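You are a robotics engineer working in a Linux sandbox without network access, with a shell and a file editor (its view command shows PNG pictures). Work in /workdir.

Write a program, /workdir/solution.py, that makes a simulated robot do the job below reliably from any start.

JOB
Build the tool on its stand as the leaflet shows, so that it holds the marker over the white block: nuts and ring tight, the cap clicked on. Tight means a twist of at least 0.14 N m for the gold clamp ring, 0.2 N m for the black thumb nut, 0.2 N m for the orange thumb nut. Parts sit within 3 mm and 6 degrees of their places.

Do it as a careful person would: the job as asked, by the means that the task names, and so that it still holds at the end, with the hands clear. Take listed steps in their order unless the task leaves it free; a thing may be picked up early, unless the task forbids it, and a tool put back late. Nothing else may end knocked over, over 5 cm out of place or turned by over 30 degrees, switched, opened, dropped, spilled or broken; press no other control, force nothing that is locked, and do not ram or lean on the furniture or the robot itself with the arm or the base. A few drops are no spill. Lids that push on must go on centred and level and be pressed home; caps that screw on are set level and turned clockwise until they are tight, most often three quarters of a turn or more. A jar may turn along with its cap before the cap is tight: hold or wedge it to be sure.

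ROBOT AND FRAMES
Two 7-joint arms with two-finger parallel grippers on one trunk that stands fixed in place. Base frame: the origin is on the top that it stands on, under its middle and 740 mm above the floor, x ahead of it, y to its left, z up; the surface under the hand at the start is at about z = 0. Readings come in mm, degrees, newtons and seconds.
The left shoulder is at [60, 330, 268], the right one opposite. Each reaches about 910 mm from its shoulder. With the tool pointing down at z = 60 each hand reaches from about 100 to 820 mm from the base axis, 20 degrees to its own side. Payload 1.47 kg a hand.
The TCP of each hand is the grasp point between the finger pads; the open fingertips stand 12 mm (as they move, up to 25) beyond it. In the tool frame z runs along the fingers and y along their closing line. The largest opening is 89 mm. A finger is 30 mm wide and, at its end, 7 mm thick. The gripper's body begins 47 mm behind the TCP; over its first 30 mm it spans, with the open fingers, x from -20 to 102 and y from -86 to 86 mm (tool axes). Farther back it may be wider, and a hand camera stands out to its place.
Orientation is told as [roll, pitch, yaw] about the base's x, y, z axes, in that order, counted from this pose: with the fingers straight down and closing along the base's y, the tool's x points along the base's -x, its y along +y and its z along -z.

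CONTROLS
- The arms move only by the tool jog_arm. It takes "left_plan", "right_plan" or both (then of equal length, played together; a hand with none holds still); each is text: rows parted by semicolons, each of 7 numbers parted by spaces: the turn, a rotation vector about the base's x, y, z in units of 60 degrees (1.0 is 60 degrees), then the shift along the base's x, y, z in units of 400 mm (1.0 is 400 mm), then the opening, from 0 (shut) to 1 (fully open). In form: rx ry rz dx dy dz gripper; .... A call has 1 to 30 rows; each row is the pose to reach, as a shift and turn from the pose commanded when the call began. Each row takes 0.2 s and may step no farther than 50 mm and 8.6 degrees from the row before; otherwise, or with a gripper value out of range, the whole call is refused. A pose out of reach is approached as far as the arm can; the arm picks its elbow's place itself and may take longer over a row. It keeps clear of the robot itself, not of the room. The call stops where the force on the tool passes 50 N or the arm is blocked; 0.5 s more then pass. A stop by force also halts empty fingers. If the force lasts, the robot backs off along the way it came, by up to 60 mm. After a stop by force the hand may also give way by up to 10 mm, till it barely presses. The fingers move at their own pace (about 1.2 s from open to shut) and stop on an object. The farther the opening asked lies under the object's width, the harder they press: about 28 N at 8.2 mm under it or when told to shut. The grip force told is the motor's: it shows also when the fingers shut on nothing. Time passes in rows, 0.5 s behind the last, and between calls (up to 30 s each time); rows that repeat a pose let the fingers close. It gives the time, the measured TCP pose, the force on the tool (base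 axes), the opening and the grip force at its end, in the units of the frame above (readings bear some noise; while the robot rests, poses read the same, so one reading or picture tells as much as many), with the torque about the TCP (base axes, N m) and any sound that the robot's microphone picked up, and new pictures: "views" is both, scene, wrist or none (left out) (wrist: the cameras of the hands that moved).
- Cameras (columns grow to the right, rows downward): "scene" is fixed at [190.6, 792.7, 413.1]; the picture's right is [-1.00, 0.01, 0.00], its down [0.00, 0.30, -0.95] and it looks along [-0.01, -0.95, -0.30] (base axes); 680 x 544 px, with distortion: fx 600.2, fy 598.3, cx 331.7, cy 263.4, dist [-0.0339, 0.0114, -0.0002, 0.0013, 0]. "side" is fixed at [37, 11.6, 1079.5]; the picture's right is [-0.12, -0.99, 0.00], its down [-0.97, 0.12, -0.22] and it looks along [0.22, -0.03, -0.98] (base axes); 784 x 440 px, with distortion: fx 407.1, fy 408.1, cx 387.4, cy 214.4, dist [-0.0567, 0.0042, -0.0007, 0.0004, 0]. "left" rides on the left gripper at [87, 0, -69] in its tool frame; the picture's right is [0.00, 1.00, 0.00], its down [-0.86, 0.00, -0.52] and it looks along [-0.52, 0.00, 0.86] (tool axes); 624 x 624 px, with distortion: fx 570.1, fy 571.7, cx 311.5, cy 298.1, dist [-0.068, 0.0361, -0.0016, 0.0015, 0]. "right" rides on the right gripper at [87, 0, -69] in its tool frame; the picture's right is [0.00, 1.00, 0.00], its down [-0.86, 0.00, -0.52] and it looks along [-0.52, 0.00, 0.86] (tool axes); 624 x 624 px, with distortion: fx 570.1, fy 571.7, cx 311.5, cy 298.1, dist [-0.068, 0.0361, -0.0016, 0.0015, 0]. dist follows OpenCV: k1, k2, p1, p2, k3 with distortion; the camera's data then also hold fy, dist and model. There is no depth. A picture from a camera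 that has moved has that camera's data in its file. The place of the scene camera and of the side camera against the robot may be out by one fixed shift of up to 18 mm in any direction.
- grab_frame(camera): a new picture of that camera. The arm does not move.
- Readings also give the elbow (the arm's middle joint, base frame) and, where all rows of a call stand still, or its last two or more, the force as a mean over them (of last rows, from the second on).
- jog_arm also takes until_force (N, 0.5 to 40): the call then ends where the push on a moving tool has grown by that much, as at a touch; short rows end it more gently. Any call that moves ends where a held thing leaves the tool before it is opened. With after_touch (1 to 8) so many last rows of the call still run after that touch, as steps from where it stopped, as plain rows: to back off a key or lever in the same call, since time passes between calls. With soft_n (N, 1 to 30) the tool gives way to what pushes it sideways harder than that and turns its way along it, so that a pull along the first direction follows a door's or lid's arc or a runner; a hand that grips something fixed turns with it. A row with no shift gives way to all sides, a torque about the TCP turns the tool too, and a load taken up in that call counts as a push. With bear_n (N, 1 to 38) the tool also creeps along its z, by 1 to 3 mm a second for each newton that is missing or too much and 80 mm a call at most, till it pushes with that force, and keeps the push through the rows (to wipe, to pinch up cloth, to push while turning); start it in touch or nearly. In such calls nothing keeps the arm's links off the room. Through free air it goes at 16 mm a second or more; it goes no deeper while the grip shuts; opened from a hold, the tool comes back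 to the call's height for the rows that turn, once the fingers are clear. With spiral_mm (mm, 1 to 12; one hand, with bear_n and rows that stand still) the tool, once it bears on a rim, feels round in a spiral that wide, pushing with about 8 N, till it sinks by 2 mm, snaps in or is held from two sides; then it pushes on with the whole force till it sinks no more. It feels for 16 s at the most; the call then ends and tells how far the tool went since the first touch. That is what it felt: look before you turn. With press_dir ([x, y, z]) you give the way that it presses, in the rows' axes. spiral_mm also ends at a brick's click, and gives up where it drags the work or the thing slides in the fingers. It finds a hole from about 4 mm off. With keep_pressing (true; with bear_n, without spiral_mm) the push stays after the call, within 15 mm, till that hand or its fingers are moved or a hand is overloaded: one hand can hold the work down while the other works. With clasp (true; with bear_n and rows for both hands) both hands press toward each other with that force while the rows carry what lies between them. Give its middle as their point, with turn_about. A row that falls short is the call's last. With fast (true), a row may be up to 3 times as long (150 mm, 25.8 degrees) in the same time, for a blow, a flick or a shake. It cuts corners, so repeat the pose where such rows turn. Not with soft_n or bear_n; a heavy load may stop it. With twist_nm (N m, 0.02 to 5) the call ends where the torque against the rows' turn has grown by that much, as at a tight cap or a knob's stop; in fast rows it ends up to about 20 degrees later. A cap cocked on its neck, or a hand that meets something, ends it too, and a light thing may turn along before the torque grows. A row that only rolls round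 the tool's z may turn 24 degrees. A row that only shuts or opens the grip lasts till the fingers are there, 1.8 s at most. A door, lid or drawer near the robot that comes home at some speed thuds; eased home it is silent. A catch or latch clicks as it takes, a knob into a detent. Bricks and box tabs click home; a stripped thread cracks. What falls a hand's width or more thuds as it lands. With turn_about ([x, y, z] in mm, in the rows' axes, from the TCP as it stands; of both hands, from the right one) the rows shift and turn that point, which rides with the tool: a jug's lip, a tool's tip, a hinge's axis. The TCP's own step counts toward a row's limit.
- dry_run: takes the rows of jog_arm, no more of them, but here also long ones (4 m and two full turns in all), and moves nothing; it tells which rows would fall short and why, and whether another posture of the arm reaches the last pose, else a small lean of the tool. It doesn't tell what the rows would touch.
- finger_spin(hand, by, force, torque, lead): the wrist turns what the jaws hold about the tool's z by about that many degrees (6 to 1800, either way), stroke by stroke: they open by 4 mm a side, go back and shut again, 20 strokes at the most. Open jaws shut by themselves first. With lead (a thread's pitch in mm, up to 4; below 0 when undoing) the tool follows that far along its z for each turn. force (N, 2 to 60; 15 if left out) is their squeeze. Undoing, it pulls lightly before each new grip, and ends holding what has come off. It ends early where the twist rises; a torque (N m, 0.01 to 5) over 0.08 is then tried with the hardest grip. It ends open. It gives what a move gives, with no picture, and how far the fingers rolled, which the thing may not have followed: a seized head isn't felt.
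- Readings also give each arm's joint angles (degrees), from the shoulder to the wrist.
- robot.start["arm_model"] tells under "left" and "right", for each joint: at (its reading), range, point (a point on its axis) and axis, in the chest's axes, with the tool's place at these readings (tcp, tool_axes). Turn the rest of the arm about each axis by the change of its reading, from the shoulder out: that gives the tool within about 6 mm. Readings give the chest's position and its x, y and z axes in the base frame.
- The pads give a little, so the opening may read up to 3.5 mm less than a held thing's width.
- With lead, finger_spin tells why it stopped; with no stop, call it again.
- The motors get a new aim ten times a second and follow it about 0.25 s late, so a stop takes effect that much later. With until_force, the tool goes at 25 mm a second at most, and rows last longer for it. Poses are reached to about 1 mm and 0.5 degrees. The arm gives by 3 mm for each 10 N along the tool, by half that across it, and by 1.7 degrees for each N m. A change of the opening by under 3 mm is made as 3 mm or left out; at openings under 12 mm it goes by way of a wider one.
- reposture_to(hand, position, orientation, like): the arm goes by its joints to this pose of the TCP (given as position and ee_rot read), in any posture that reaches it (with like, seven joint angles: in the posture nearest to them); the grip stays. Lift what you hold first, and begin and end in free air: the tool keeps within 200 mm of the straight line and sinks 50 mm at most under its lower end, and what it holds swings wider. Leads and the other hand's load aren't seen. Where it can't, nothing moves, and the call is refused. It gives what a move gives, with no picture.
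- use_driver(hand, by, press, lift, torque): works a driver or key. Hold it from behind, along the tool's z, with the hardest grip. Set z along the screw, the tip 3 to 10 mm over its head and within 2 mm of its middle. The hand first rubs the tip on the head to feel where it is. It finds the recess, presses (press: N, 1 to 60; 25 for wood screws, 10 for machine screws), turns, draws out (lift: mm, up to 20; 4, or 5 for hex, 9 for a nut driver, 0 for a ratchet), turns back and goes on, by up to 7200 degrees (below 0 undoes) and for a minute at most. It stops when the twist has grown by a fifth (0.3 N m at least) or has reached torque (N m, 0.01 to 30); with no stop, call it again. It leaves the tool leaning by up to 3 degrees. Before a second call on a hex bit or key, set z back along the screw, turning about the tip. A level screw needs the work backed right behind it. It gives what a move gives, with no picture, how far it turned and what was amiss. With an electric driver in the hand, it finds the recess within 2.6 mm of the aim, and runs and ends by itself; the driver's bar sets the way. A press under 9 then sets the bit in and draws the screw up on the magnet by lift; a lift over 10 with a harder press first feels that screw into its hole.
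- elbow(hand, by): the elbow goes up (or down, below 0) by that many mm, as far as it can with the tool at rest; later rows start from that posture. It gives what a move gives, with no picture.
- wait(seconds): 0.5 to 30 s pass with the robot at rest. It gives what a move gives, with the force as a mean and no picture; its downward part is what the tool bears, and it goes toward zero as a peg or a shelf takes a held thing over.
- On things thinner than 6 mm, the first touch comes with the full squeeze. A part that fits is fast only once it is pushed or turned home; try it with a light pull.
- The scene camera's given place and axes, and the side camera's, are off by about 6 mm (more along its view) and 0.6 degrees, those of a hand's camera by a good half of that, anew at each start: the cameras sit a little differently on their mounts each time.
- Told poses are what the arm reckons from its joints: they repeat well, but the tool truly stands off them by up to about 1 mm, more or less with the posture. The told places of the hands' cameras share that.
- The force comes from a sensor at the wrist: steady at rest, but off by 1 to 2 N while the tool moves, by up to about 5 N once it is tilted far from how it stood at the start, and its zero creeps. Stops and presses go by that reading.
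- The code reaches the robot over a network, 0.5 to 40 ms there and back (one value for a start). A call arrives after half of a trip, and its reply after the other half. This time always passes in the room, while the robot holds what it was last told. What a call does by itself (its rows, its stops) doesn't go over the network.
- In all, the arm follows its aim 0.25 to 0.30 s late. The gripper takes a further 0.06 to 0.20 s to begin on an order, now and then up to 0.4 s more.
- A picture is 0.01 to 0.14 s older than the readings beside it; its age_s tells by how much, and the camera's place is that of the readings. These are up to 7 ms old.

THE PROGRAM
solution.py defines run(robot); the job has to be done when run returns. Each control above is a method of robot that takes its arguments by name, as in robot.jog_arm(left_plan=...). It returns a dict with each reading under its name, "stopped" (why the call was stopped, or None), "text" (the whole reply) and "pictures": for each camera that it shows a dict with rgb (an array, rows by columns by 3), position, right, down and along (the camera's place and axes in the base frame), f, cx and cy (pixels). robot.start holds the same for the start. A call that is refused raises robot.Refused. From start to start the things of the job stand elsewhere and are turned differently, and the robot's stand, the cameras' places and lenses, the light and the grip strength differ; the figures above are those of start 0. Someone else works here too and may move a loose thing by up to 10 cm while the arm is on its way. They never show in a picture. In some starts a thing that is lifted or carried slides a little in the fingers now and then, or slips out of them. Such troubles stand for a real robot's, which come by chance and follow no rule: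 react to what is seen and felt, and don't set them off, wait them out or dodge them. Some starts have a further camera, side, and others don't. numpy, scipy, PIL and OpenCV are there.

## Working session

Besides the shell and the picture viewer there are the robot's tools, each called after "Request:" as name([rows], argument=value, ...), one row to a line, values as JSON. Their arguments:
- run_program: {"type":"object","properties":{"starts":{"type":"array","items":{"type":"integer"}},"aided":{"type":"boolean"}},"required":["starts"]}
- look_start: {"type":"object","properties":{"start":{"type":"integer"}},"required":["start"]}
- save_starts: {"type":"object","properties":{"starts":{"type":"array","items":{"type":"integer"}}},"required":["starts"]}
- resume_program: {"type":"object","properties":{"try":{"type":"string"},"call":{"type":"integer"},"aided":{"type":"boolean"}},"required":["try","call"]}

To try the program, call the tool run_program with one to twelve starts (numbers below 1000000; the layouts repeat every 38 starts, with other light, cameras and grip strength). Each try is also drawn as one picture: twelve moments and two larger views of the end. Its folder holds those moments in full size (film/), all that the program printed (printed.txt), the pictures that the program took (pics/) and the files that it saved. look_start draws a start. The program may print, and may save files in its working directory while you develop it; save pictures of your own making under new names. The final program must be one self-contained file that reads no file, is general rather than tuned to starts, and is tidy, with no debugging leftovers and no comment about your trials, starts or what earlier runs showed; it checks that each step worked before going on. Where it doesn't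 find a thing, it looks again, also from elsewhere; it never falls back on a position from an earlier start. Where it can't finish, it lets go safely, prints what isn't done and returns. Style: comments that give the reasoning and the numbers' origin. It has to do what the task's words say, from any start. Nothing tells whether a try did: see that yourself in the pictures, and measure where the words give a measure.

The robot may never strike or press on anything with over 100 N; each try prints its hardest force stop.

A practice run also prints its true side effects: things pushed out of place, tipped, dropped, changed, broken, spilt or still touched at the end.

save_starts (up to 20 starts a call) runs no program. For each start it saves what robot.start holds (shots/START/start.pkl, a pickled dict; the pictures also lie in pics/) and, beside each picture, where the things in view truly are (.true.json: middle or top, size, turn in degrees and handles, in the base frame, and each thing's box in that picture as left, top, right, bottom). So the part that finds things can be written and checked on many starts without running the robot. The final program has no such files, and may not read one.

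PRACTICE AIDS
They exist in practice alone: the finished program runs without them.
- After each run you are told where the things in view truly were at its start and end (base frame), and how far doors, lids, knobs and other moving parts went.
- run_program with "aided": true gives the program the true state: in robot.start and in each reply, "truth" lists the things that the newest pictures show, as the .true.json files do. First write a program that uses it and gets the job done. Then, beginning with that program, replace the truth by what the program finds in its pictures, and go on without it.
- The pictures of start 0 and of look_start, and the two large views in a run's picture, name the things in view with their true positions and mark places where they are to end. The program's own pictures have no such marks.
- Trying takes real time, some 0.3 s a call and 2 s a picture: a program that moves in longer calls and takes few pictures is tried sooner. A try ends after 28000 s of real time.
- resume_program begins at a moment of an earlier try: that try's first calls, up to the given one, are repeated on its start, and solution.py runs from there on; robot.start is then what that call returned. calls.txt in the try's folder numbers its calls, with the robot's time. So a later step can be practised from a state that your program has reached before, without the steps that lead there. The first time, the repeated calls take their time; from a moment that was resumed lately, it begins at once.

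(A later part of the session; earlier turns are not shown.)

```bash
cd /workdir; cat src/g_plan.py src/a_head.py
```

```text
# ---------------------------------------------------------------- choosing grips

# The plain ways to hold a standing part: where along it, the fingertips' height over its
# base, the hand's yaws in its frame, its width between the pads, and a cost.
Grip = collections.namedtuple("Grip", "x tips yaws width cost", defaults=[0.0])
ACROSS, SQUARE, ANY = (0, 180), (0, 90, 180, 270), tuple(range(0, 360, 15))
GRIPS = {"mount": [Grip(0, 2.5, ANY, 55.6)],
         "block": [Grip(x, 12, ACROSS, 54, abs(x) / 50) for x in (0, -14, 14)],
         "post": [Grip(0, 48, SQUARE, 24.9)],
         "body": [Grip(18, 22, (0,), 17.7)],            # the strut, over the middle of its mass
         "black nut": [Grip(0, 7, (0,), 25.8)],
         "orange nut": [Grip(0, 6, (0,), 25.8)],
         "ring": [Grip(0, 2.5, (0,), 27.5)],
         # high, so that the palm stays over the rods and the stud; the second way hides the work from the camera
         "carriage": [Grip(-21, 18, (0,), 47.7), Grip(-21, 18, (180,), 47.7, 1.5)],
         "plate": [Grip(0, 3, ACROSS, 48), Grip(0, 3, (90, 270), 44)],
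         "rod": [Grip(x, 70, (0,), 6) for x in (-7, 7)],            # off the pads' middle, to clear the column
         "spring": [Grip(x, 18, (0,), 10.4) for x in (-6, 6)],
         "marker": [Grip(0, 72, (0,), 12.2)],
         "cap": [Grip(0, 24, ACROSS, 15.4)]}            # beside its clip
# More ways, which only do for moving a part out of a tight spot.
SPARE_GRIPS = {"block": [Grip(0, 22, (90, 270), 78.8, 2)],                  # by its sloping ends
               "carriage": [Grip(0, 10, (90, 270), 72.8, 1)],
               "body": [Grip(18, 22, (180,), 17.7), Grip(COLUMN_STUD, 73, (90, 270), 13.7, 2)],
               **{kind: [GRIPS[kind][0]._replace(x=x, cost=1) for x in (-8, 8)] for kind in DISCS}}
# A part that has fallen over is pinched at a slant, somewhere on this stretch of its axis.
WAISTS = {"post": (0, 75), "rod": (3, 92), "spring": (0, 34), "marker": (15, 121), "cap": (0, 47),
          "black nut": (5, 14.3), "orange nut": (5, 14.3), "ring": (0.5, 14.5)}

APPROACH = 115.0    # from this far back the camera has the part near the middle of its picture
RELEASE = 8.0       # the fingers let go by 4 mm a side
VIEW_GAP = 40.0     # with this much air under it, a held part doesn't hide its place from the camera
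EASY = 5.5          # a plan that costs more has a joint near its end or a finger close to something
RELAY = 4.0         # the cost of putting a part down and taking it up anew

# A way to take a part. start is the part's pose, hold its pose in the tool frame, and pitch the tool's
# slant against its axis (above 0 the camera rises). With grazing, the fingertips go down to the floor.
Pick = collections.namedtuple("Pick", "cost start hold width pitch grazing hand opening", defaults=(False, None, None))


def hold_of(grip, yaw, pitch=0.0):
    """The part's pose in the tool frame. A leaning pad keeps its low corner at the fingertips' height, near the part's middle."""
    tips = tool_pose((grip.x, 0, grip.tips + 15.5 * abs(np.sin(np.radians(pitch)))), yaw, pitch)
    return inverse(tips @ pose(x=6 * np.sign(pitch), z=-fingertip(grip.width)))


def floor_under(shape, T):
    return max(carry(T, shape.skin)[:, 2].min(), 0)


def plain_grips(kind, start, grips, pitches):
    """Groups of picks; those of a group differ only in the side from which a round part is taken."""
    for grip, pitch in itertools.product(grips, pitches):
        for yaw in grip.yaws:
            yield [Pick(grip.cost + abs(pitch) / 10 + (kind == "cap" and spin != 0), start @ pose(yaw=spin),
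                        hold_of(grip, yaw, pitch), grip.width, pitch) for spin in (ANY if kind in ROUND else (0,))]


def pinches(kind, start, pitches):
    """Groups of picks across a fallen part's axis, with the tool at most 62 degrees off the upright.

    The pads reach 12 mm past the axis, or 5, or down to 1 mm over the floor; a post's flat faces
    also give a hold short of the axis. The longer the stretch between the pads (the bite),
    the less the part can swivel.
    """
    width, (low, high), floor = GRIPS[kind][0].width, WAISTS[kind], floor_under(SHAPES[kind], start)
    pads, tip, axis = hand_boxes(width)[:2], fingertip(width), np.outer(np.arange(low, high, 0.5), (0, 0, 1))
    depths, flat = ((12, 5, -3), 9) if kind == "post" else ((12, 5), 0)
    ends = [start, start @ pose(z=low + high, pitch=180)] if kind in EITHER_END else [start]
    starts = [end @ pose(yaw=spin) for end in ends for spin in range(0, 360, 90 if kind == "post" else 30)]
    overhang = 8 / (high - low)     # where only an end is free, the pads' sides take its last 7 mm
    for pitch, share in itertools.product(pitches, (0.5,) if kind in DISCS else (-overhang, 0.2, 0.5, 0.8, 1 + overhang)):
        slant, group = tool_pose((0, 0, low + share * (high - low)), 0, pitch), []
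        for at in starts:
            _, askew, upward = (at @ slant)[2, :3]
            for deepest in depths if upward < -0.47 and abs(askew) < 0.6 else ():
                options = []
                for x in (0, -5, 5, -10, 10):
                    T = at @ slant @ pose(x=x, z=-tip)
                    room = (lowest(pads, T) - floor - 1) / -upward
                    hold = inverse(backed(T, -min(room, deepest))) @ at
                    across, _, along = carry(hold, axis).T
                    bite = ((np.abs(across) < 14.5) & (along < tip + flat - 1) & (along > tip - 40)).sum() / 2
                    cost = (4 * (1 + upward) + 2 * abs(askew) + (20 - min(bite, 20)) / 10 + abs(share - 0.5)
                            + abs(x) / 50 + (12 - deepest) / 7)
                    options += [Pick(cost, at, hold, width, pitch, room < deepest)] * bool(bite >= 4.5)
                group += options[:1] + sorted(options[1:], key=lambda pick: pick.cost)[:1]
        yield group


def crowding(gap):
    """The cost of passing this close to something; 3 mm is what the errors of sight and arm may take."""
    return np.inf if gap < 1.5 else 4 * (1 - min(gap, 20) / 20) ** 2 + 6 * (gap < 3)


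def room_cost(around, shape, start, hold, opening):
    """The cost of the tight places when the tool comes in along its z to a part, and leaves with it."""
    T, boxes = start @ inverse(hold), hand_boxes(opening)
    if (lowest(boxes[:2], T) < around.floor + 0.5 or lowest(boxes[4:], T) < around.floor + 4
            or box_gap(swept(boxes, APPROACH), inverse(hold), shape.skin) < 2):
        return np.inf
    return crowding(min(around.gap(swept(boxes, APPROACH), T), around.gap(shape.bounds, backed(T, 0.7 * APPROACH) @ hold)))


def way_in(around, T):
    """The cost and the posture for coming in to a tool pose along its z."""
    return around.posture([backed(T, APPROACH), T])


def picks(hand, thing, start, seating):
    """The best pick of each group that this hand can make, cheapest first.

    For seating the part at once, a screw must be held along its axis, and the camera must stay high enough
    to see the place. What stands in the rack has to be drawn out along its axis.
    """
    kind = thing.kind
    if tilt_of(start) < 25 and (seating or start is thing.pose and thing.base):
        groups = plain_grips(kind, start, GRIPS[kind], [0])
    elif tilt_of(start) < 25:
        groups = plain_grips(kind, start, GRIPS[kind] + SPARE_GRIPS.get(kind, []), range(-45, 46, 15))
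    elif kind in WAISTS and not (seating and kind in DISCS):
        groups = pinches(kind, start, range(-15, 91, 15) if seating else range(-165, 181, 15))
    else:
        return []
    around = Surroundings(hand, [thing], later=True, floor=floor_under(thing.shape, start))
    found, strains = [], {}
    for group in groups:
        best = Pick(np.inf, None, None, None, None)
        for pick, (spare, penalty) in itertools.product(sorted(group, key=lambda pick: pick.cost), ((16, 0), (9, 1), (5, 3))):
            T = pick.start @ inverse(pick.hold)
            way, cost = T[:3, :3].round(3).tobytes(), pick.cost + penalty + hand.distrust(T)
            if cost + strains.get(way, 0) < best.cost and pick.width + spare < FULL_OPENING:
                cost += room_cost(around, thing.shape, pick.start, pick.hold, pick.width + spare)
                if cost < best.cost and way not in strains:
                    strains[way] = way_in(around, T)[0]
                if cost + strains.get(way, 0) < best.cost:
                    best = pick._replace(cost=cost + strains[way], hand=hand, opening=pick.width + spare)
        found += [best] * bool(best.hand)
    return sorted(found, key=lambda pick: pick.cost)


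def best_seat(around, step, hold, opening):
    """The cheapest of the step's yaws for a part held like this, as (cost, yaw, posture above the place)."""
    options, boxes = [(np.inf, None, None)], hand_boxes(opening)
    for yaw in step.yaws:
        seat = step.seat(yaw)
        T = shifted(seat, z=step.fall) @ inverse(hold)
        stops = [T] + [turned(T, swing, seat[:3, 3]) for swing in ((30, -30) if step.torque else ())]
        gap = min(lowest(boxes, T), *(around.gap(boxes, P) for P in stops + [shifted(T, z=step.entry / 2)]))
        # A place is known closely, so less room will do. The leaflet has the cap's clip at yaw 0.
        cost = crowding(gap + 2) / 2 + around.hand.distrust(T) + (step.kind == "cap") * abs(wrap(yaw)) / 90
        if gap > 1 and cost < min(option[0] for option in options):
            strain, joints = around.posture([shifted(T, z=step.entry + VIEW_GAP)] + stops)
            options.append((cost + strain, yaw, joints))
    return min(options, key=lambda option: option[0])


def free_spots(pick, thing):
    """Poses on the table in which this pick can leave the part.

    Upright is best; a disc rights itself from 15 degrees. Else the part is laid on its side.
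    """
    hand, shape, kind = pick.hand, thing.shape, thing.kind
    around = Surroundings(hand, [thing], later=True)
    x0, y0 = hand.cell.stand.pose[:2, 3]
    spots = np.array([(x, y) for x in np.arange(180, x0 + 240, 20) for y in y0 + np.arange(-420, 421, 20)])
    room = cKDTree(around.points[around.points[:, 2] < 220, :2]).query(spots)[0] - shape.radius
    # Best is a spot with room round it, near the stand, and about 420 mm from this shoulder.
    cost = room.clip(max=90) / -25 + norm(spots - (x0, y0)) / 300 + np.abs(norm(spots - hand.arm.shoulder[:2]) - 420) / 150
    chosen = []
    for spot in spots[room > 10][np.argsort(cost[room > 10])]:
        if len(chosen) < 8 and all(norm(spot - other) > 70 for other in chosen):
            chosen.append(spot)
    for tilt in [0] * (kind not in ("rod", "marker")) + [-15, 15] * (kind in DISCS) + [-90, 90] * (kind in WAISTS):
        rest = centred(shape, pose(pitch=tilt), np.zeros(3))
        rest = shifted(rest, z=-carry(rest, shape.skin)[:, 2].min())
        fall = max(1 - lowest(hand_boxes(pick.opening)[:2], rest @ inverse(pick.hold)), 0)
        if abs(pick.pitch + tilt) > 62 or fall > (13 if kind in DISCS else 6 if tilt else 1):
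            continue
        for spot in chosen:
            options = []
            for T in (pose(*spot, 0, yaw) @ rest for yaw in range(0, 360, 30)):
                cost = room_cost(around, shape, shifted(T, z=fall), pick.hold, pick.opening)
                options.append((cost + way_in(around, T @ inverse(pick.hold))[0] if cost < EASY else cost, T))
            easiest = sorted(options, key=lambda option: option[0])[:1 if kind in ROUND and not tilt else 3]
            yield from (T for cost, T in easiest if cost < EASY)


def come_to_rest(shape, T):
    """The pose of a part that is let go on the table a little off the upright."""
    return pose(*(carry(T, shape.middle)[:2] - shape.middle[:2]), 0, yaw_of(T)) if 1 < tilt_of(T) < 25 and not shape.middle[:2].any() else T


def plan(cell, step, starts, relays=2):
    """The best way to begin a step with one of the (thing, pose) starts, as (cost, thing, pick, spot).

    With a spot, the part is first moved there: away from its neighbours, to the other hand, or to turn it over.
    """
    best = np.inf, None, None, None
    for (thing, start), hand in itertools.product(starts, cell.hands):
        around = Surroundings(hand, [thing], later=True)
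        for pick in picks(hand, thing, start, seating=True):
            cost = pick.cost + abs(pick.pitch) / 60
            if cost < best[0]:
                cost += best_seat(around, step, pick.hold, pick.width + RELEASE)[0]
                best = min(best, (cost, thing, pick, None), key=lambda option: option[0])
    if best[0] < EASY or not relays:
        return best
    options = sorted(((thing, pick) for (thing, start), hand in itertools.product(starts, cell.hands)
                      for pick in picks(hand, thing, start, seating=False)), key=lambda option: option[1].cost)
    for further in range(relays):
        tried = []
        for thing, pick in options[:24]:
            for spot in free_spots(pick, thing) if pick.cost + RELAY * (further + 1) < best[0] else ():
                rest = come_to_rest(thing.shape, spot)
                if not any(alike(rest, other, 15, 10) for other in tried):
                    tried.append(rest)
                    onward = plan(cell, step, [(thing, rest)], further)[0]
                    best = min(best, (pick.cost + RELAY + onward, thing, pick, spot), key=lambda option: option[0])
                    # The longer the search has gone on, the less choosy it is.
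                    if best[0] < pick.cost + (RELAY + 3) * (further + 1) + len(tried) / 3:
                        return best
    return best
"""Build the marker tool on its test stand, in the leaflet's order.

The hand cameras find every part by fitting a wire model of it to the edges in
their pictures. Each part is picked from above, measured again in the fingers,
set on its place with a watch on the force, and then checked in a picture.

Units are mm, degrees and newtons. A pose is a 4 x 4 matrix. The sizes of the
parts, the gripper and the furniture were measured in close hand-camera
pictures taken from several sides.
"""
import collections
import functools
import itertools

import cv2
import numpy as np
from numpy.linalg import inv as inverse
from scipy import fft
from scipy.spatial import ConvexHull, cKDTree
from scipy.spatial.transform import Rotation


class Trouble(Exception):
    """A move or a check went wrong; the step may be tried again."""


class Blocked(Trouble):
    """The arm could not go the chosen way; another way may do."""


# ---------------------------------------------------------------- geometry

def pose(x=0.0, y=0.0, z=0.0, yaw=0.0, pitch=0.0, roll=0.0):
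    T = np.eye(4)
    T[:3, :3] = Rotation.from_euler("xyz", [roll, pitch, yaw], degrees=True).as_matrix()
    T[:3, 3] = x, y, z
    return T


def carry(T, points):
    return np.asarray(points, float) @ T[:3, :3].T + T[:3, 3]


def shifted(T, x=0.0, y=0.0, z=0.0):
    """T moved along the base's axes."""
    out = T.copy()
    out[:3, 3] += x, y, z
    return out


def twisted(T, twist, centre):
    """T turned about a point by twist[3:] (a rotation vector in radians) and moved by twist[:3]."""
    step = np.eye(4)
    step[:3, :3] = Rotation.from_rotvec(twist[3:]).as_matrix()
    step[:3, 3] = centre - step[:3, :3] @ centre + twist[:3]
    return step @ T


def turned(T, yaw, centre):
    """T turned about the upright through a point."""
    return twisted(T, np.array([0, 0, 0, 0, 0, np.radians(yaw)]), np.asarray(centre, float))


def turn_between(A, B):
    """The rotation vector (degrees, base axes) that takes A's axes to B's."""
    return Rotation.from_matrix(B[:3, :3] @ A[:3, :3].T).as_rotvec(degrees=True)


def yaw_of(T):
    return np.degrees(np.arctan2(T[1, 0], T[0, 0]))


def tilt_of(T):
    return np.degrees(np.arccos(np.clip(T[2, 2], -1, 1)))


def alike(A, B, distance, angle):
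    return norm(A[:3, 3] - B[:3, 3]) < distance and norm(turn_between(A, B)) < angle


def wrap(angle, period=360.0):
    return (angle + period / 2) % period - period / 2


def norm(v):
    return np.linalg.norm(v, axis=-1)


def rectangle(x0, x1, y0, y1, z):
    return np.array([(x0, y0, z), (x1, y0, z), (x1, y1, z), (x0, y1, z)], float)


def hoop(r, z, count=16):
    a = np.arange(count) * 2 * np.pi / count
    return np.c_[r * np.cos(a), r * np.sin(a), np.full(count, z)]


def skin_of(corners, gap):
    """Points all over the convex hull of some corners, about a gap apart."""
    points = []
    for triangle in corners[ConvexHull(corners).simplices]:
        count = int(norm(triangle - np.roll(triangle, 1, 0)).max() / gap) + 1
        i, j = np.triu_indices(count + 1)
        points.append(np.c_[i, j - i, count - j] / count @ triangle)
    points = np.concatenate(points)
    return np.r_[corners, points[np.unique((points / gap).round(), axis=0, return_index=True)[1]]]


def faces_of(corners):
    """The planes (outward normal, offset) of the convex hull of some points."""
    return np.unique(ConvexHull(corners).equations.round(4), axis=0)


def blocked(solids, points, eye, slack=0.3):
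    """Which points are hidden from the eye by convex solids, each shrunk by the slack."""
    hidden = np.zeros(len(points), bool)
    for faces in solids:
        height = points @ faces[:, :3].T + faces[:, 3] + slack
        rate = (eye - points) @ faces[:, :3].T
        at = -height / np.where(rate == 0, 1e-9, rate)
        hidden |= np.where(rate >= 0, at, 1).min(1) > np.where(rate < 0, at, 0).max(1).clip(0)
    return hidden


DOWN = pose(pitch=180)      # the tool's axes with the fingers straight down


def tool_pose(point, yaw, pitch=0.0):
    """Fingers down at a point; yaw is the way the hand's camera faces."""
    return pose(*point, yaw=yaw, pitch=pitch) @ DOWN
```

```bash
cd /workdir; cat src/f_survey.py src/f_tfind.py; cat dev/hooks.py dev/r1.py dev/mk.py dev/lg.sh
```

```text
# ---------------------------------------------------------------- finding things

ON_BENCH = {"stand": 1, "easel": 1, "rack": 1, "body": 1, "block": 1, "mount": 1, "carriage": 1, "plate": 1,
            "post": 2, "black nut": 2, "orange nut": 1, "ring": 1}
# Where the other parts stand in the rack: along it, and the height of their lower end.
IN_RACK = (("rod", -95, 4), ("rod", -55, 4), ("spring", -20, 20), ("spring", 15, 20), ("cap", 50, 20), ("marker", 90, 23))


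def overlap(a, b):
    """Whether two things claim the same room, by more than the 4 mm that a far look may be off."""
    apart = norm(carry(a.pose, a.shape.middle) - carry(b.pose, b.shape.middle))
    if not 22 < apart < 450:
        return apart <= 22
    for outer, inner in ((a, b), (b, a)):
        back = inverse(outer.pose) @ inner.pose
        points = carry(back, np.r_[inner.shape.skin[::3], [inner.shape.middle]])
        if any((points @ faces[:, :3].T + faces[:, 3]).max(1).min() < -4 for faces in outer.shape.solids):
            return True
    return False


def in_frame(tool, points):
    """Which points a hand's camera would show well: inside the picture, and not near the fingers."""
    local = carry(inverse(tool @ CAMERA), points)
    x, y = local[:, :2].T / np.maximum(local[:, 2], 1)
    return (np.abs(x) < 0.47 - 0.5 * (y - 0.05).clip(0)) & (y > -0.45) & (y < 0.33)


def calibrate(hand, views):
    """Correct the camera's place on the hand so that all its looks at the stand agree.

    In each look the stand and the open fingers are fitted freely. The fingers
    fix where the camera is; the stand, seen from several sides, how it is turned.
    Until the stand has been found, the fingers alone must do.
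    """
    stand = hand.cell.stand
    others = hand.cell.solids(without=[stand])
    # What is expected: the mount within 2 to 3 mm and 0.3 degrees; the stand flat on the table.
    prior = np.r_[2, 2, 3, np.radians([0.3] * 3), 20, 20, 1.5, np.radians([0.15, 0.15, 5])] ** -2.0
    total, stand_pose = np.zeros(12), stand.pose if stand else pose()
    for turn, reaches in enumerate(((16, 10, 6, 4), (40, 24, 16, 10, 6, 3), (16, 10, 6, 3), (4, 2, 2))):
        A, b = np.diag(prior), -prior * total
        for view, shape in itertools.product(views, [SHAPES["stand"]] * bool(stand) + [OPEN_FINGERS] * bool(turn)):
            is_stand = shape is not OPEN_FINGERS
            expected = stand_pose if is_stand else view.tool
            centre = expected[:3, 3]
            T, support = fit(view, shape, expected, (3, 3, 3, 0.3, 0.3, 0.3) if turn else ON_TABLE,
                             reaches[-4:] if is_stand else reaches, others)
            if support < (0.5 if is_stand else 0.75):
                continue
            seen, pull = Sight(view, shape, T, others).equations(T, centre, 2)
            pull += seen @ np.r_[T[:3, 3] - centre, np.radians(turn_between(expected, T))]
            # Each look at the stand has an error of its own: the arm reckons to 0.5 mm, and the
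            # plate's bevelled edge leaves its distance open. The fingers are the same in all looks.
            slip = np.r_[(0.5, 0.5, 2) if is_stand else (0.1, 0.1, 0.1), np.radians([0.15, 0.15, 0.1])]
            loosen = np.linalg.inv(np.eye(6) + seen * slip ** 2) / (1 if is_stand else len(views))
            R, lever = view.camera[:3, :3], np.cross(np.eye(3), centre - view.eye)
            jacobian = np.c_[np.block([[R, -lever @ R], [0 * R, R]]), -np.eye(6) * is_stand]
            A, b = A + jacobian.T @ loosen @ seen @ jacobian, b - jacobian.T @ loosen @ pull
        step = np.linalg.solve(A, b)
        total += step
        hand.mount = hand.mount @ twisted(np.eye(4), step[:6], np.zeros(3))
        stand_pose = twisted(stand_pose, step[6:], stand_pose[:3, 3])


def stations_round(hand, point):
    """Up to three tool poses, well apart, from which the hand's camera looks at a point; and their total cost."""
    around, options = Surroundings(hand, later=True), []
    for yaw, (distance, pitch, cost) in itertools.product(range(0, 360, 30), ((320, 0, 0), (320, 20, 1), (430, 10, 2))):
        T = tool_pose(point, yaw, pitch) @ pose(*(-CAMERA[:3, 3] - distance * CAMERA[:3, 2]))
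        if around.tool_gap(T, FULL_OPENING) > 25:
            eye = carry(T, CAMERA[:3, 3])
            hidden = any(blocked(shape.solids, carry(inverse(at), [point]), carry(inverse(at), eye))[0]
                         for shape, at in hand.cell.solids())
            options.append((cost + 3 * hidden + around.posture([T])[0] + hand.distrust(T), yaw, T))
    chosen = []
    for cost, yaw, T in sorted(options, key=lambda option: option[0]):
        if cost < 8 and len(chosen) < 3 and all(abs(wrap(yaw - other)) > 70 for _, other, _ in chosen):
            chosen.append((cost, yaw, T))
    return sum(cost - 8 for cost, _, _ in chosen), [T for _, _, T in chosen]


def look_round(hands, point, count=3):
    """Pictures of a point from so many sides, by the hand that reaches round it best."""
    # A hand that is parked has a long way to come.
    _, stations, hand = min(((cost + norm(hand.pose[:2, 3] - point[:2]) / 200, stations, hand) for hand in hands
                             for cost, stations in [stations_round(hand, point)]), key=lambda option: option[0])
    views = []
    for T in stations[:count]:
        try:
            hand.cell.make_way(hand)
            hand.travel(T, opening=FULL_OPENING)
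            views.append(hand.look())
        except Trouble as why:
            print(why)
            hand.failures.append(T)
    return views


class Survey:
    """Looks over the bench from high up, always from where most of the unseen table shows."""

    HEIGHT = 400.0      # the fingertips stay over 100 mm above the easel, the tallest thing

    def __init__(self, cell):
        self.cell = cell
        self.spots = np.array([(x, y, 10.0) for x in range(-20, 700, 40) for y in range(-960, 961, 40)])
        self.views, self.sightings = [], []

    def shown(self, tool):
        shown = in_frame(tool, self.spots)
        for thing in self.cell.things:
            if thing.kind in ("trunk", "easel", "corner"):
                back = inverse(thing.pose)
                shown[shown] = ~blocked(thing.shape.solids, carry(back, self.spots[shown]),
                                        carry(back @ tool, CAMERA[:3, 3]), -12)
        return shown

    def next_station(self, hand, looks):
        """The best place for another look by this hand, while its half has table seen fewer times than that."""
        side = np.sign(hand.arm.shoulder[1])
        seen = sum(self.shown(view.tool) * 1 for view in self.views) + np.zeros(len(self.spots))
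        wanted = self.cell.on_bench(self.spots) & (side * self.spots[:, 1] > -30) & (seen < looks)
        around = Surroundings(hand)
        stations = [tool_pose((x, side * y, self.HEIGHT), yaw) for x in (260, 350, 440)
                    for y in range(-60, 560, 100) for yaw in range(0, 360, 30)]
        gains = [(self.shown(T) & wanted).sum() for T in stations]
        for k in np.argsort(gains)[::-1]:
            if gains[k] < 4:
                break
            if around.tool_gap(stations[k], FULL_OPENING) > 45 and around.posture([stations[k]])[0] < 1:
                return stations[k]
        return None

    def study(self, view):
        if np.allclose(view.hand.mount, np.eye(4)):
            calibrate(view.hand, [view])
        self.views.append(view)
        ahead = view.eye[:2] + 250 * view.camera[:2, 2] / norm(view.camera[:2, 2])
        self.sightings += [(support, kind, T, view) for kind in TOP_FACES
                           for support, T in search(view, kind, ahead, 330) if support > 0.55]
        self.sort_out()

    def sort_out(self):
        """Keep the best-supported sightings that fit together: no two in one place, none behind the easel."""
        def agreeing(kind, T):
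            """The same thing in other views, which are off by up to 12 mm before the cameras are calibrated."""
            best = {}
            for support, other, at, view in self.sightings:
                if other == kind and norm(at[:2, 3] - T[:2, 3]) < 14:
                    best[view] = max(best.get(view, (0,)), (support, *at[:2, 3]))
            return np.array(list(best.values()))

        ranked = []
        for support, kind, T, view in self.sightings:
            same = agreeing(kind, T)
            middle = np.average(same[:, 1:], 0, weights=same[:, 0] - 0.5)
            ranked.append((support + 0.08 * min(len(same) - 1, 2), kind, shifted(T, *(middle - T[:2, 3])), view))
        order = {"stand": 0, "easel": 1, "rack": 2}
        ranked.sort(key=lambda r: (order.get(r[1], 3), -r[0]))
        cell = self.cell
        cell.things = cell.all_of("trunk")
        for score, kind, T, view in ranked:
            thing = Thing(kind, T)
            if (score < 0.7 or len(cell.all_of(kind)) >= ON_BENCH[kind]
                    or not (100 < T[0, 3] < 450 if kind == "stand" else cell.stand and cell.on_bench(T[None, :3, 3])[0])
                    or any(overlap(thing, other) for other in cell.things)
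                    or any(blocked(e.shape.solids, carry(inverse(e.pose), [thing.middle]), carry(inverse(e.pose), view.eye), 5)[0]
                           for e in cell.all_of("easel"))):
                continue
            cell.things.append(thing)
            if kind == "stand":
                cell.things += [Thing("corner", pose(*(T[:2, 3] + corner))) for corner in CORNERS]
        # Until the stand tells where the walls are, they are taken to be as near as the bench allows.
        cell.things.append(Thing("walls", pose(*(cell.stand.pose[:2, 3] if cell.stand else (230, 230)))))
        for rack in cell.all_of("rack"):
            cell.things += [Thing(kind, rack.pose @ pose(x, 0, z), rack) for kind, x, z in IN_RACK]

    def missing(self):
        return [kind for kind, count in ON_BENCH.items() if len(self.cell.all_of(kind)) < count]

    def sweep(self, looks):
        """Look until all the table has been seen so many times; after the first round, only while something is missing."""
        for hand in self.cell.hands:
            for _ in range(8):
                station = self.next_station(hand, looks) if looks == 1 or self.missing() else None
                if station is None:
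                    break
                self.cell.make_way(hand, self.HEIGHT)
                hand.travel(station, floor=self.HEIGHT)
                self.study(hand.look())

    def calibrate(self):
        """Calibrate both cameras on three looks at the stand or more, and study all the pictures anew."""
        stand, views = self.cell.stand, self.views
        for hand in self.cell.hands:
            good = sum(Sight(view, stand.shape, stand.pose).share > 0.6 for view in views if view.hand is hand)
            if good < 3:
                views += look_round([hand], stand.middle, 3 - good)
            calibrate(hand, [view for view in views if view.hand is hand])
        self.views, self.sightings = [], []
        for view in views:
            self.study(view)

    def run(self):
        cell = self.cell
        self.sort_out()
        for looks in (1, 2, 3):
            if not cell.stand:
                self.sweep(looks)
        if cell.stand:
            self.calibrate()
        for looks in (1, 2, 3):
            self.sweep(looks)
        for kind in self.missing():
            if kind in ("stand", "rack", "easel"):
                raise Trouble(f"the {kind} was not found")
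            for _ in range(ON_BENCH[kind] - len(cell.all_of(kind))):
                cell.things.append(Thing(kind, cell.stand.pose))
                cell.things[-1].lost = True


# ---------------------------------------------------------------- things that have moved

FLAT = (1, 1, 0, 0, 0, 1)       # the freedoms of a thing that lies on a level top
STANDING = (1, 1, 0, 0, 0, 0)   # and of a round one that stands there
ROUND = DISCS + ("rod", "spring", "marker", "cap")


def clues_to(cell, views, thing, near):
    known = [other for other in cell.known(without=[thing]) if other.kind != "walls"]
    return [Clues(view, known, thing.kind, near) for view in views]


def least_likeness(kind):
    """Chance matches reach 0.2, and 0.3 for the two plain lines of a rod; a spring's outline is ragged."""
    return {"rod": 0.36, "spring": 0.22}.get(kind, 0.35)


def leads(cell, clues, near):
    """The places at which the views show something unexplained, likeliest first, each with its number of views."""
    across = np.arange(-260, 261, 5)
    heights = (5, 16, 28, 45, 70, 100) if len(clues) > 1 else (8,)
    grid = np.stack(np.meshgrid(near[0] + across, near[1] + across, heights), -1).reshape(-1, 3)
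    grid = grid[cell.on_bench(grid)]
    strangeness, shown = np.array([clue.strangeness(grid) for clue in clues]).swapaxes(0, 1)
    views = shown.sum(0)
    # What only one view shows is taken to lie on the table.
    merit = (np.sqrt(strangeness).sum(0) / (views + 0.3)) ** 2 * ((views > 1) | (grid[:, 2] < 10))
    found = []
    while merit.max(initial=0) > 0.08 and len(found) < 6:
        best = merit.argmax()
        found.append((merit[best], grid[best], views[best]))
        merit[norm(grid[:, :2] - grid[best, :2]) < 35] = 0
    return found


def slots_near(cell, kind, point, distance):
    """The poses in which this kind of part stands in the rack, as far as they are near a point in plan."""
    slots = [cell.all_of("rack")[0].pose @ pose(x, 0, z) for other, x, z in IN_RACK if other == kind]
    return [slot for slot in slots if norm(slot[:2, 3] - point[:2]) < distance]


def slot_of(cell, kind, T):
    """The slot of the rack that holds a part with this pose, or None."""
    ends = [T, T @ pose(z=2 * SHAPES[kind].middle[2], pitch=180)][:1 + (kind in EITHER_END)]
    return next((slot for end in ends for slot in slots_near(cell, kind, end[:3, 3], 8)
                 if tilt_of(end) < 25 and end[2, 3] < slot[2, 3] + 40), None)


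def settle(cell, clues, thing, T):
    """Note a pose that was found. Most fallen parts are back in the rack, or lie flat or stand upright on
    the table, the stand or the rack; that fixes their pose better than pictures do."""
    kind, shape, rack = thing.kind, thing.shape, cell.all_of("rack")[0]
    middle = carry(T, shape.middle)
    if kind in EITHER_END and T[2, 2] < 0:
        T = centred(shape, T @ pose(pitch=180), middle)
    tilt, way = tilt_of(T), np.degrees(np.arctan2(T[1, 2], T[0, 2]))
    if kind in ROUND:
        T = centred(shape, pose(yaw=way, pitch=tilt), middle)
    rest = slot = slot_of(cell, kind, T)
    square = 90 * round(tilt / 90)
    if slot is None:
        rest = centred(shape, pose(yaw=way if square else yaw_of(T), pitch=square), middle)
        low = carry(rest, shape.skin)[:, 2].min()
        rest = shifted(rest, z=min((0, PLATE_TOP, 20), key=lambda level: abs(level - low)) - low)
    rest_score, rest = polish(clues, shape, rest, FLAT, (1.4, 1, 0.7))
    T = rest if abs(tilt - square) < 15 and rest_score > 0.85 * likeness(clues, shape, T) else T
    if kind == "block" and sum(striped_end(clue.view, T) for clue in clues) < 0:
        T = T @ pose(yaw=180)
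    thing.pose, thing.base, thing.lost = T, None if slot is None else rack, False


def find(cell, thing):
    """Find a part that has fallen or was moved: look round where it was last, follow up whatever
    looks strange, and go over the whole bench from there outward."""
    last = np.r_[thing.middle[:2], 10]
    spots = np.array([(x, y, 10) for x in range(60, 700, 190) for y in range(-900, 901, 200)], float)
    spots = spots[cell.on_bench(spots)]
    queue = [(1.0, last, 3)] + [(0.12 - norm(spot - last) / 5000, spot, 1) for spot in spots if norm(spot - last) > 110]
    checked, visits = [], 0
    while queue and visits < 12:
        _, point, count = queue.pop(int(np.argmax([merit for merit, _, _ in queue])))
        if any(norm(point[:2] - other[:2]) < 35 for other in checked):
            continue
        visits += count > 1
        views = look_round(cell.hands, point, count)
        if not views:
            continue
        clues = clues_to(cell, views, thing, point)
        matches = []
        homes = [(1, carry(slot, thing.shape.middle), len(views)) for slot in slots_near(cell, thing.kind, point, 75)]
        for merit, lead, shown in homes + leads(cell, clues, point):
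            # Three views with the part well inside them give its pose; any other lead needs its own looks.
            if shown > 1 and norm(lead[:2] - point[:2]) < 75:
                score, T = best_pose(clues, thing.kind, lead)
                # The rack hides half of what stands in it, and a match just there is hardly chance.
                matches.append((score + 0.12 * (T is not None and slot_of(cell, thing.kind, T) is not None), T))
                if matches[-1][0] > 0.55:
                    break
            else:
                queue.append((merit, lead, 3))
        score, T = max(matches, key=lambda match: match[0], default=(0.0, None))
        if score > least_likeness(thing.kind):
            settle(cell, clues, thing, T)
            return
        checked += [point] * (count > 1)
    raise Trouble(f"the {thing.kind} can't be found")


def relocate(cell, view, thing, least):
    """Measure a loose thing again from close by. With less support than the least, it counts as lost."""
    others, before = cell.solids(without=[thing]), thing.pose
    upright = tilt_of(before) < 1
    if thing.base:      # the rack shows better than the thin, shiny things in it
        rack = thing.base
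        T, support = fit(view, rack.shape, rack.pose, reaches=(16, 10, 6, 3, 2, 2), others=cell.solids(without=[rack]))
        if support > 0.6:
            cell.move(rack, T)
        if thing.kind in ("marker", "cap") and upright:
            T, support = fit(view, thing.shape, thing.pose, (1, 1, 0.05, 1, 1, 0.01), (16, 10, 6, 3, 2, 2), others)
            thing.pose = T if support > 0.5 else thing.pose
    elif thing.kind in TOP_FACES and upright:
        T, support = fit(view, thing.shape, before, reaches=(12, 8, 5, 3, 2, 2), others=others)
        if support < 0.6 and before[2, 3] < 1:
            support, T = max([(support, T), *search(view, thing.kind, before[:2, 3], 30, others=others)], key=lambda f: f[0])
        # A round or square part may have been measured in another of its like turns.
        period = 1e-6 if thing.kind in ROUND else {"post": 90, "mount": 180}.get(thing.kind, 360)
        thing.lost = support < least
        thing.pose = before if thing.lost else T @ pose(yaw=period * round(wrap(yaw_of(before) - yaw_of(T)) / period))
    else:
        score, T = polish(clues_to(cell, [view], thing, thing.middle), thing.shape, before,
                          STANDING if upright and thing.kind in ROUND else FLAT)
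        thing.lost = score < least * least_likeness(thing.kind)
        thing.pose = before if thing.lost else T
    if thing.lost:
        raise Trouble(f"the {thing.kind} is not where it was")

# ---- development hooks
import pickle, time, base64, traceback, sys, io, builtins
np.set_printoptions(precision=2, suppress=True, linewidth=220)
class D: n = 0; cell = None; file = None; fits = []; t0 = time.time(); looks = []; truth = {}; robot = None; steps = []; model = None; cams = {}; before = None
def log(*a):
    if D.file is None: D.file = open('log.txt', 'w')
    builtins.print(*[round(float(x), 2) if isinstance(x, (float, np.floating)) else x for x in a], file=D.file, flush=True)
def print(*a):
    builtins.print('#%d' % D.n, *[str(x)[:150] for x in a]); log('PRINT', *a)
def P(T):
    return None if T is None else '[%.1f %.1f %.1f y%.1f t%.1f]' % (*T[:3, 3], yaw_of(T), tilt_of(T))
_call = Cell.call
def _logged_call(self, control, **k):
    D.cell = self
    if D.before: k = D.before(self, control, k)
    try: r = _call(self, control, **k)
    except Trouble as e:
        D.n += 1; log('  #%d' % D.n, control, 'REFUSED', e); raise
    D.n += 1
    side = k.get('hand') or k.get('camera') or ('left' if 'left_plan' in k else 'right')
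    if control == 'grab_frame':
        if 'truth' in r: D.truth[D.n] = r['truth']
        log('  #%d look %s' % (D.n, side)); return r
    extra = {a: b for a, b in k.items() if not a.endswith('_plan') and a not in ('views', 'hand', 'position', 'orientation', 'like', 'press_dir')}
    if control == 'dry_run': log('  #%d dry' % D.n, r['text'][:200]); return r
    known = ('time_s', 'chest', 'left_', 'right_')
    more = [l for l in r['text'].split('\n') if l and not l.startswith(known) and 'joints allow' not in l]
    log('  #%d t%.0f/%.0f %s %s' % (D.n, r['time_s'], time.time() - D.t0, control[:3], side[0]), len(k.get(side + '_plan', '').split(';')), extra or '', r[side + '_position'], r[side + '_ee_rot'],
        'F', r[side + '_force'], 'M', r[side + '_torque'], 'w', r[side + '_grip_width'], r[side + '_gripper_force'], *more)
    return r
Cell.call = _logged_call
_look = Hand.look
def _numbered_look(self):
    v = _look(self); v.n = D.n; D.looks.append(D.n); D.cams[D.n] = (self.side, self.mount.copy(), v.opening, v.tool[:3, 3].copy()); return v
Hand.look = _numbered_look
KIND = {id(s): k for k, s in SHAPES.items()}
def note(view, who, shape, T0, T, s, **more):
    D.fits.append(dict(n=getattr(view, 'n', 0), side=view.hand.side, mount=view.hand.mount.copy(), opening=view.opening, who=who, kind=KIND.get(id(shape)), T0=T0, T=T, sup=s, **{'riders': [], 'others': [], **more}))
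_fit = fit
def fit(view, shape, T, free=ON_TABLE, reaches=(6, 4, 3, 2, 2), others=(), axes=None, riders=()):
    R, s = _fit(view, shape, T, free, reaches, others, axes, riders)
    who = sys._getframe(1).f_code.co_name
    if who not in ('search', '<listcomp>', 'calibrate'):
        A = (np.eye(4) if axes is None else axes)[:3, :3]
        log('    fit', who, KIND.get(id(shape)), 'sup %.2f' % s, 'd', A.T @ (carry(R, shape.middle) - carry(T, shape.middle)), A.T @ turn_between(T, R))
        note(view, who, shape, T, R, s, free=free, axes=axes, reaches=reaches, riders=[(KIND.get(id(a)), b) for a, b in riders], others=[(KIND.get(id(a)), b) for a, b in others])
    return R, s
_search = search
def search(view, kind, around, radius, count=4, others=()):
    r = _search(view, kind, around, radius, count, others)
    if radius < 300:
        log('    search', kind, radius, [(round(float(s), 2), (T[:2, 3] - around).round(1).tolist()) for s, T in r])
        for s, T in r[:1]: note(view, 'search', SHAPES[kind], T, T, s, others=[(KIND.get(id(a)), b) for a, b in others])
    return r
_polish = polish
def polish(clues, shape, T, *a, **k):
    s, R = _polish(clues, shape, T, *a, **k)
    who = sys._getframe(1).f_code.co_name
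    if who not in ('best_pose', '<listcomp>'):
        log('    polish', who, KIND.get(id(shape)), '%.2f' % s, P(T), '->', P(R))
        for c in clues: note(c.view, who, shape, T, R, s)
    return s, R
_best_pose = best_pose
def best_pose(clues, kind, centre):
    s, T = _best_pose(clues, kind, centre); log('    best_pose', kind, centre, '%.2f' % s, P(T))
    for c in clues if T is not None else (): note(c.view, 'best%d' % len(D.fits), SHAPES[kind], T, T, s)
    return s, T
_leads = leads
def leads(*a):
    r = _leads(*a); log('    leads', [(round(float(m), 2), p.round().tolist(), int(v)) for m, p, v in r]); return r
_plan = plan
def plan(cell, step, starts, relays=None):
    if relays is not None: return _plan(cell, step, starts, relays)
    t = time.time(); r = cost, thing, pick, spot = _plan(cell, step, starts)
    log('  PLAN %s cost %.1f (%.1fs)' % (step.kind, cost, time.time() - t), *(() if pick is None else (pick.hand.side, 'pick %.1f pitch %d graze %s open %.0f' % (pick.cost, pick.pitch, pick.grazing, pick.opening), 'thing', P(thing.pose), 'spot', P(spot))))
    return r
def _announce(name):
    f = globals()[name]
    def g(*a, **k):
        log(' >', name, *[getattr(x, 'kind', '') for x in a if hasattr(x, 'kind')]); return f(*a, **k)
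    globals()[name] = g
for _name in ('find', 'set_down', 'install', 'tighten', 'press_home', 'check', 'true_up', 'recover', 'lower'): _announce(_name)
_find = find
def find(cell, thing):
    snapshot(cell, D.steps, 'find%d' % D.n)
    _find(cell, thing); log('  FOUND', thing.kind, P(thing.pose), 'middle', thing.middle, 'in rack' * bool(thing.base)); builtins.print('#%d found' % D.n, thing.kind, P(thing.pose))
CLASSES = {c.__name__: c for c in (Thing, Step, Hand, Cell, Pick, Arm)}
class Saver(pickle.Pickler):
    def persistent_id(self, o):
        if isinstance(o, type) and CLASSES.get(o.__name__) is o: return 'c', o.__name__
        if isinstance(o, Shape): return 's', KIND[id(o)]
        if o is D.robot: return 'r', 0
class Loader(pickle.Unpickler):
    def persistent_load(self, p):
        return CLASSES[p[1]] if p[0] == 'c' else SHAPES[p[1]] if p[0] == 's' else D.robot
def snapshot(cell, steps, name):
    keep = cell.readings; cell.readings = {k: v for k, v in keep.items() if k not in ('pictures', 'truth')}
    f = io.BytesIO(); Saver(f).dump((cell, [{k: s.__dict__[k] for k in ('thing', 'turned', 'begun')} for s in steps])); cell.readings = keep
    pickle.dump(dict(n=D.n, blob=f.getvalue(), done=getattr(D, 'done', 0)), open('state_%s.pkl' % name, 'wb'))
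    pickle.dump((D.fits, D.looks, D.cams), open('fits.pkl', 'wb')); pickle.dump(D.truth, open('truth.pkl', 'wb'))
def restore(robot, st):
    D.robot = robot; cell, saved = Loader(io.BytesIO(st['blob'])).load()
    steps = leaflet(cell.stand)
    for s, d in zip(steps, saved): s.__dict__.update(d)
    D.n, D.done = st['n'], st['done']
    return cell, steps

def run(robot):
    steps = []; D.robot = robot; D.done = 0
    try:
        if STATE:
            cell, steps = restore(robot, pickle.loads(base64.b64decode(STATE)))
        else:
            cell = Cell(robot); Survey(cell).run()
            steps = leaflet(cell.stand)
            for t in cell.things: log(t.kind, P(t.pose), 'LOST' * t.lost)
        D.steps = steps
        for k, step in list(enumerate(steps))[D.done:LAST]:
            snapshot(cell, steps, k); log('STEP', k, step.kind, 'at call', D.n)
            do_step(cell, step); D.done = k + 1
        print('built')
    except Exception as e:
        log(traceback.format_exc()); print('ENDED at step %d' % D.done, repr(e))
    if steps: snapshot(cell, steps, 'end')
    for h in cell.hands:
        log(h.side, h.mount[:3, 3], turn_between(np.eye(4), h.mount))
        if D.done == 17: cell.make_way(h)
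"""mk.py runner [last] [state.pkl]"""
import sys,glob,base64,ast,pickle
src=''.join(open(f).read() for f in sorted(glob.glob('/workdir/src/[a-y]_*.py')))+open('/workdir/dev/hooks.py').read()
last=int(sys.argv[2]) if len(sys.argv)>2 else 99
st=base64.b64encode(open(sys.argv[3],'rb').read()).decode() if len(sys.argv)>3 else ''
if st: print('resume at call',pickle.load(open(sys.argv[3],'rb'))['n'])
src+=f'\nLAST={last}\nSTATE={st!r}\n'+open('/workdir/dev/'+sys.argv[1]).read()
ast.parse(src); open('/workdir/solution.py','w').write(src)
#!/bin/bash
# lg.sh run from-pattern [n]
awk "/$2/{f=1} f" /workdir/runs/$1/log.txt | grep -v "genexpr\|^  File\|^    [a-z~^]* *[a-z_.]*(\|~~~\|^Traceback" | sed 's/, /,/g; s/stopped in row/STOP/; s/(left hand): //; s/(right hand): //; s/the force on the tool changed by as.*/force/' | cut -c1-${W:-190} | head -${3:-60}
```

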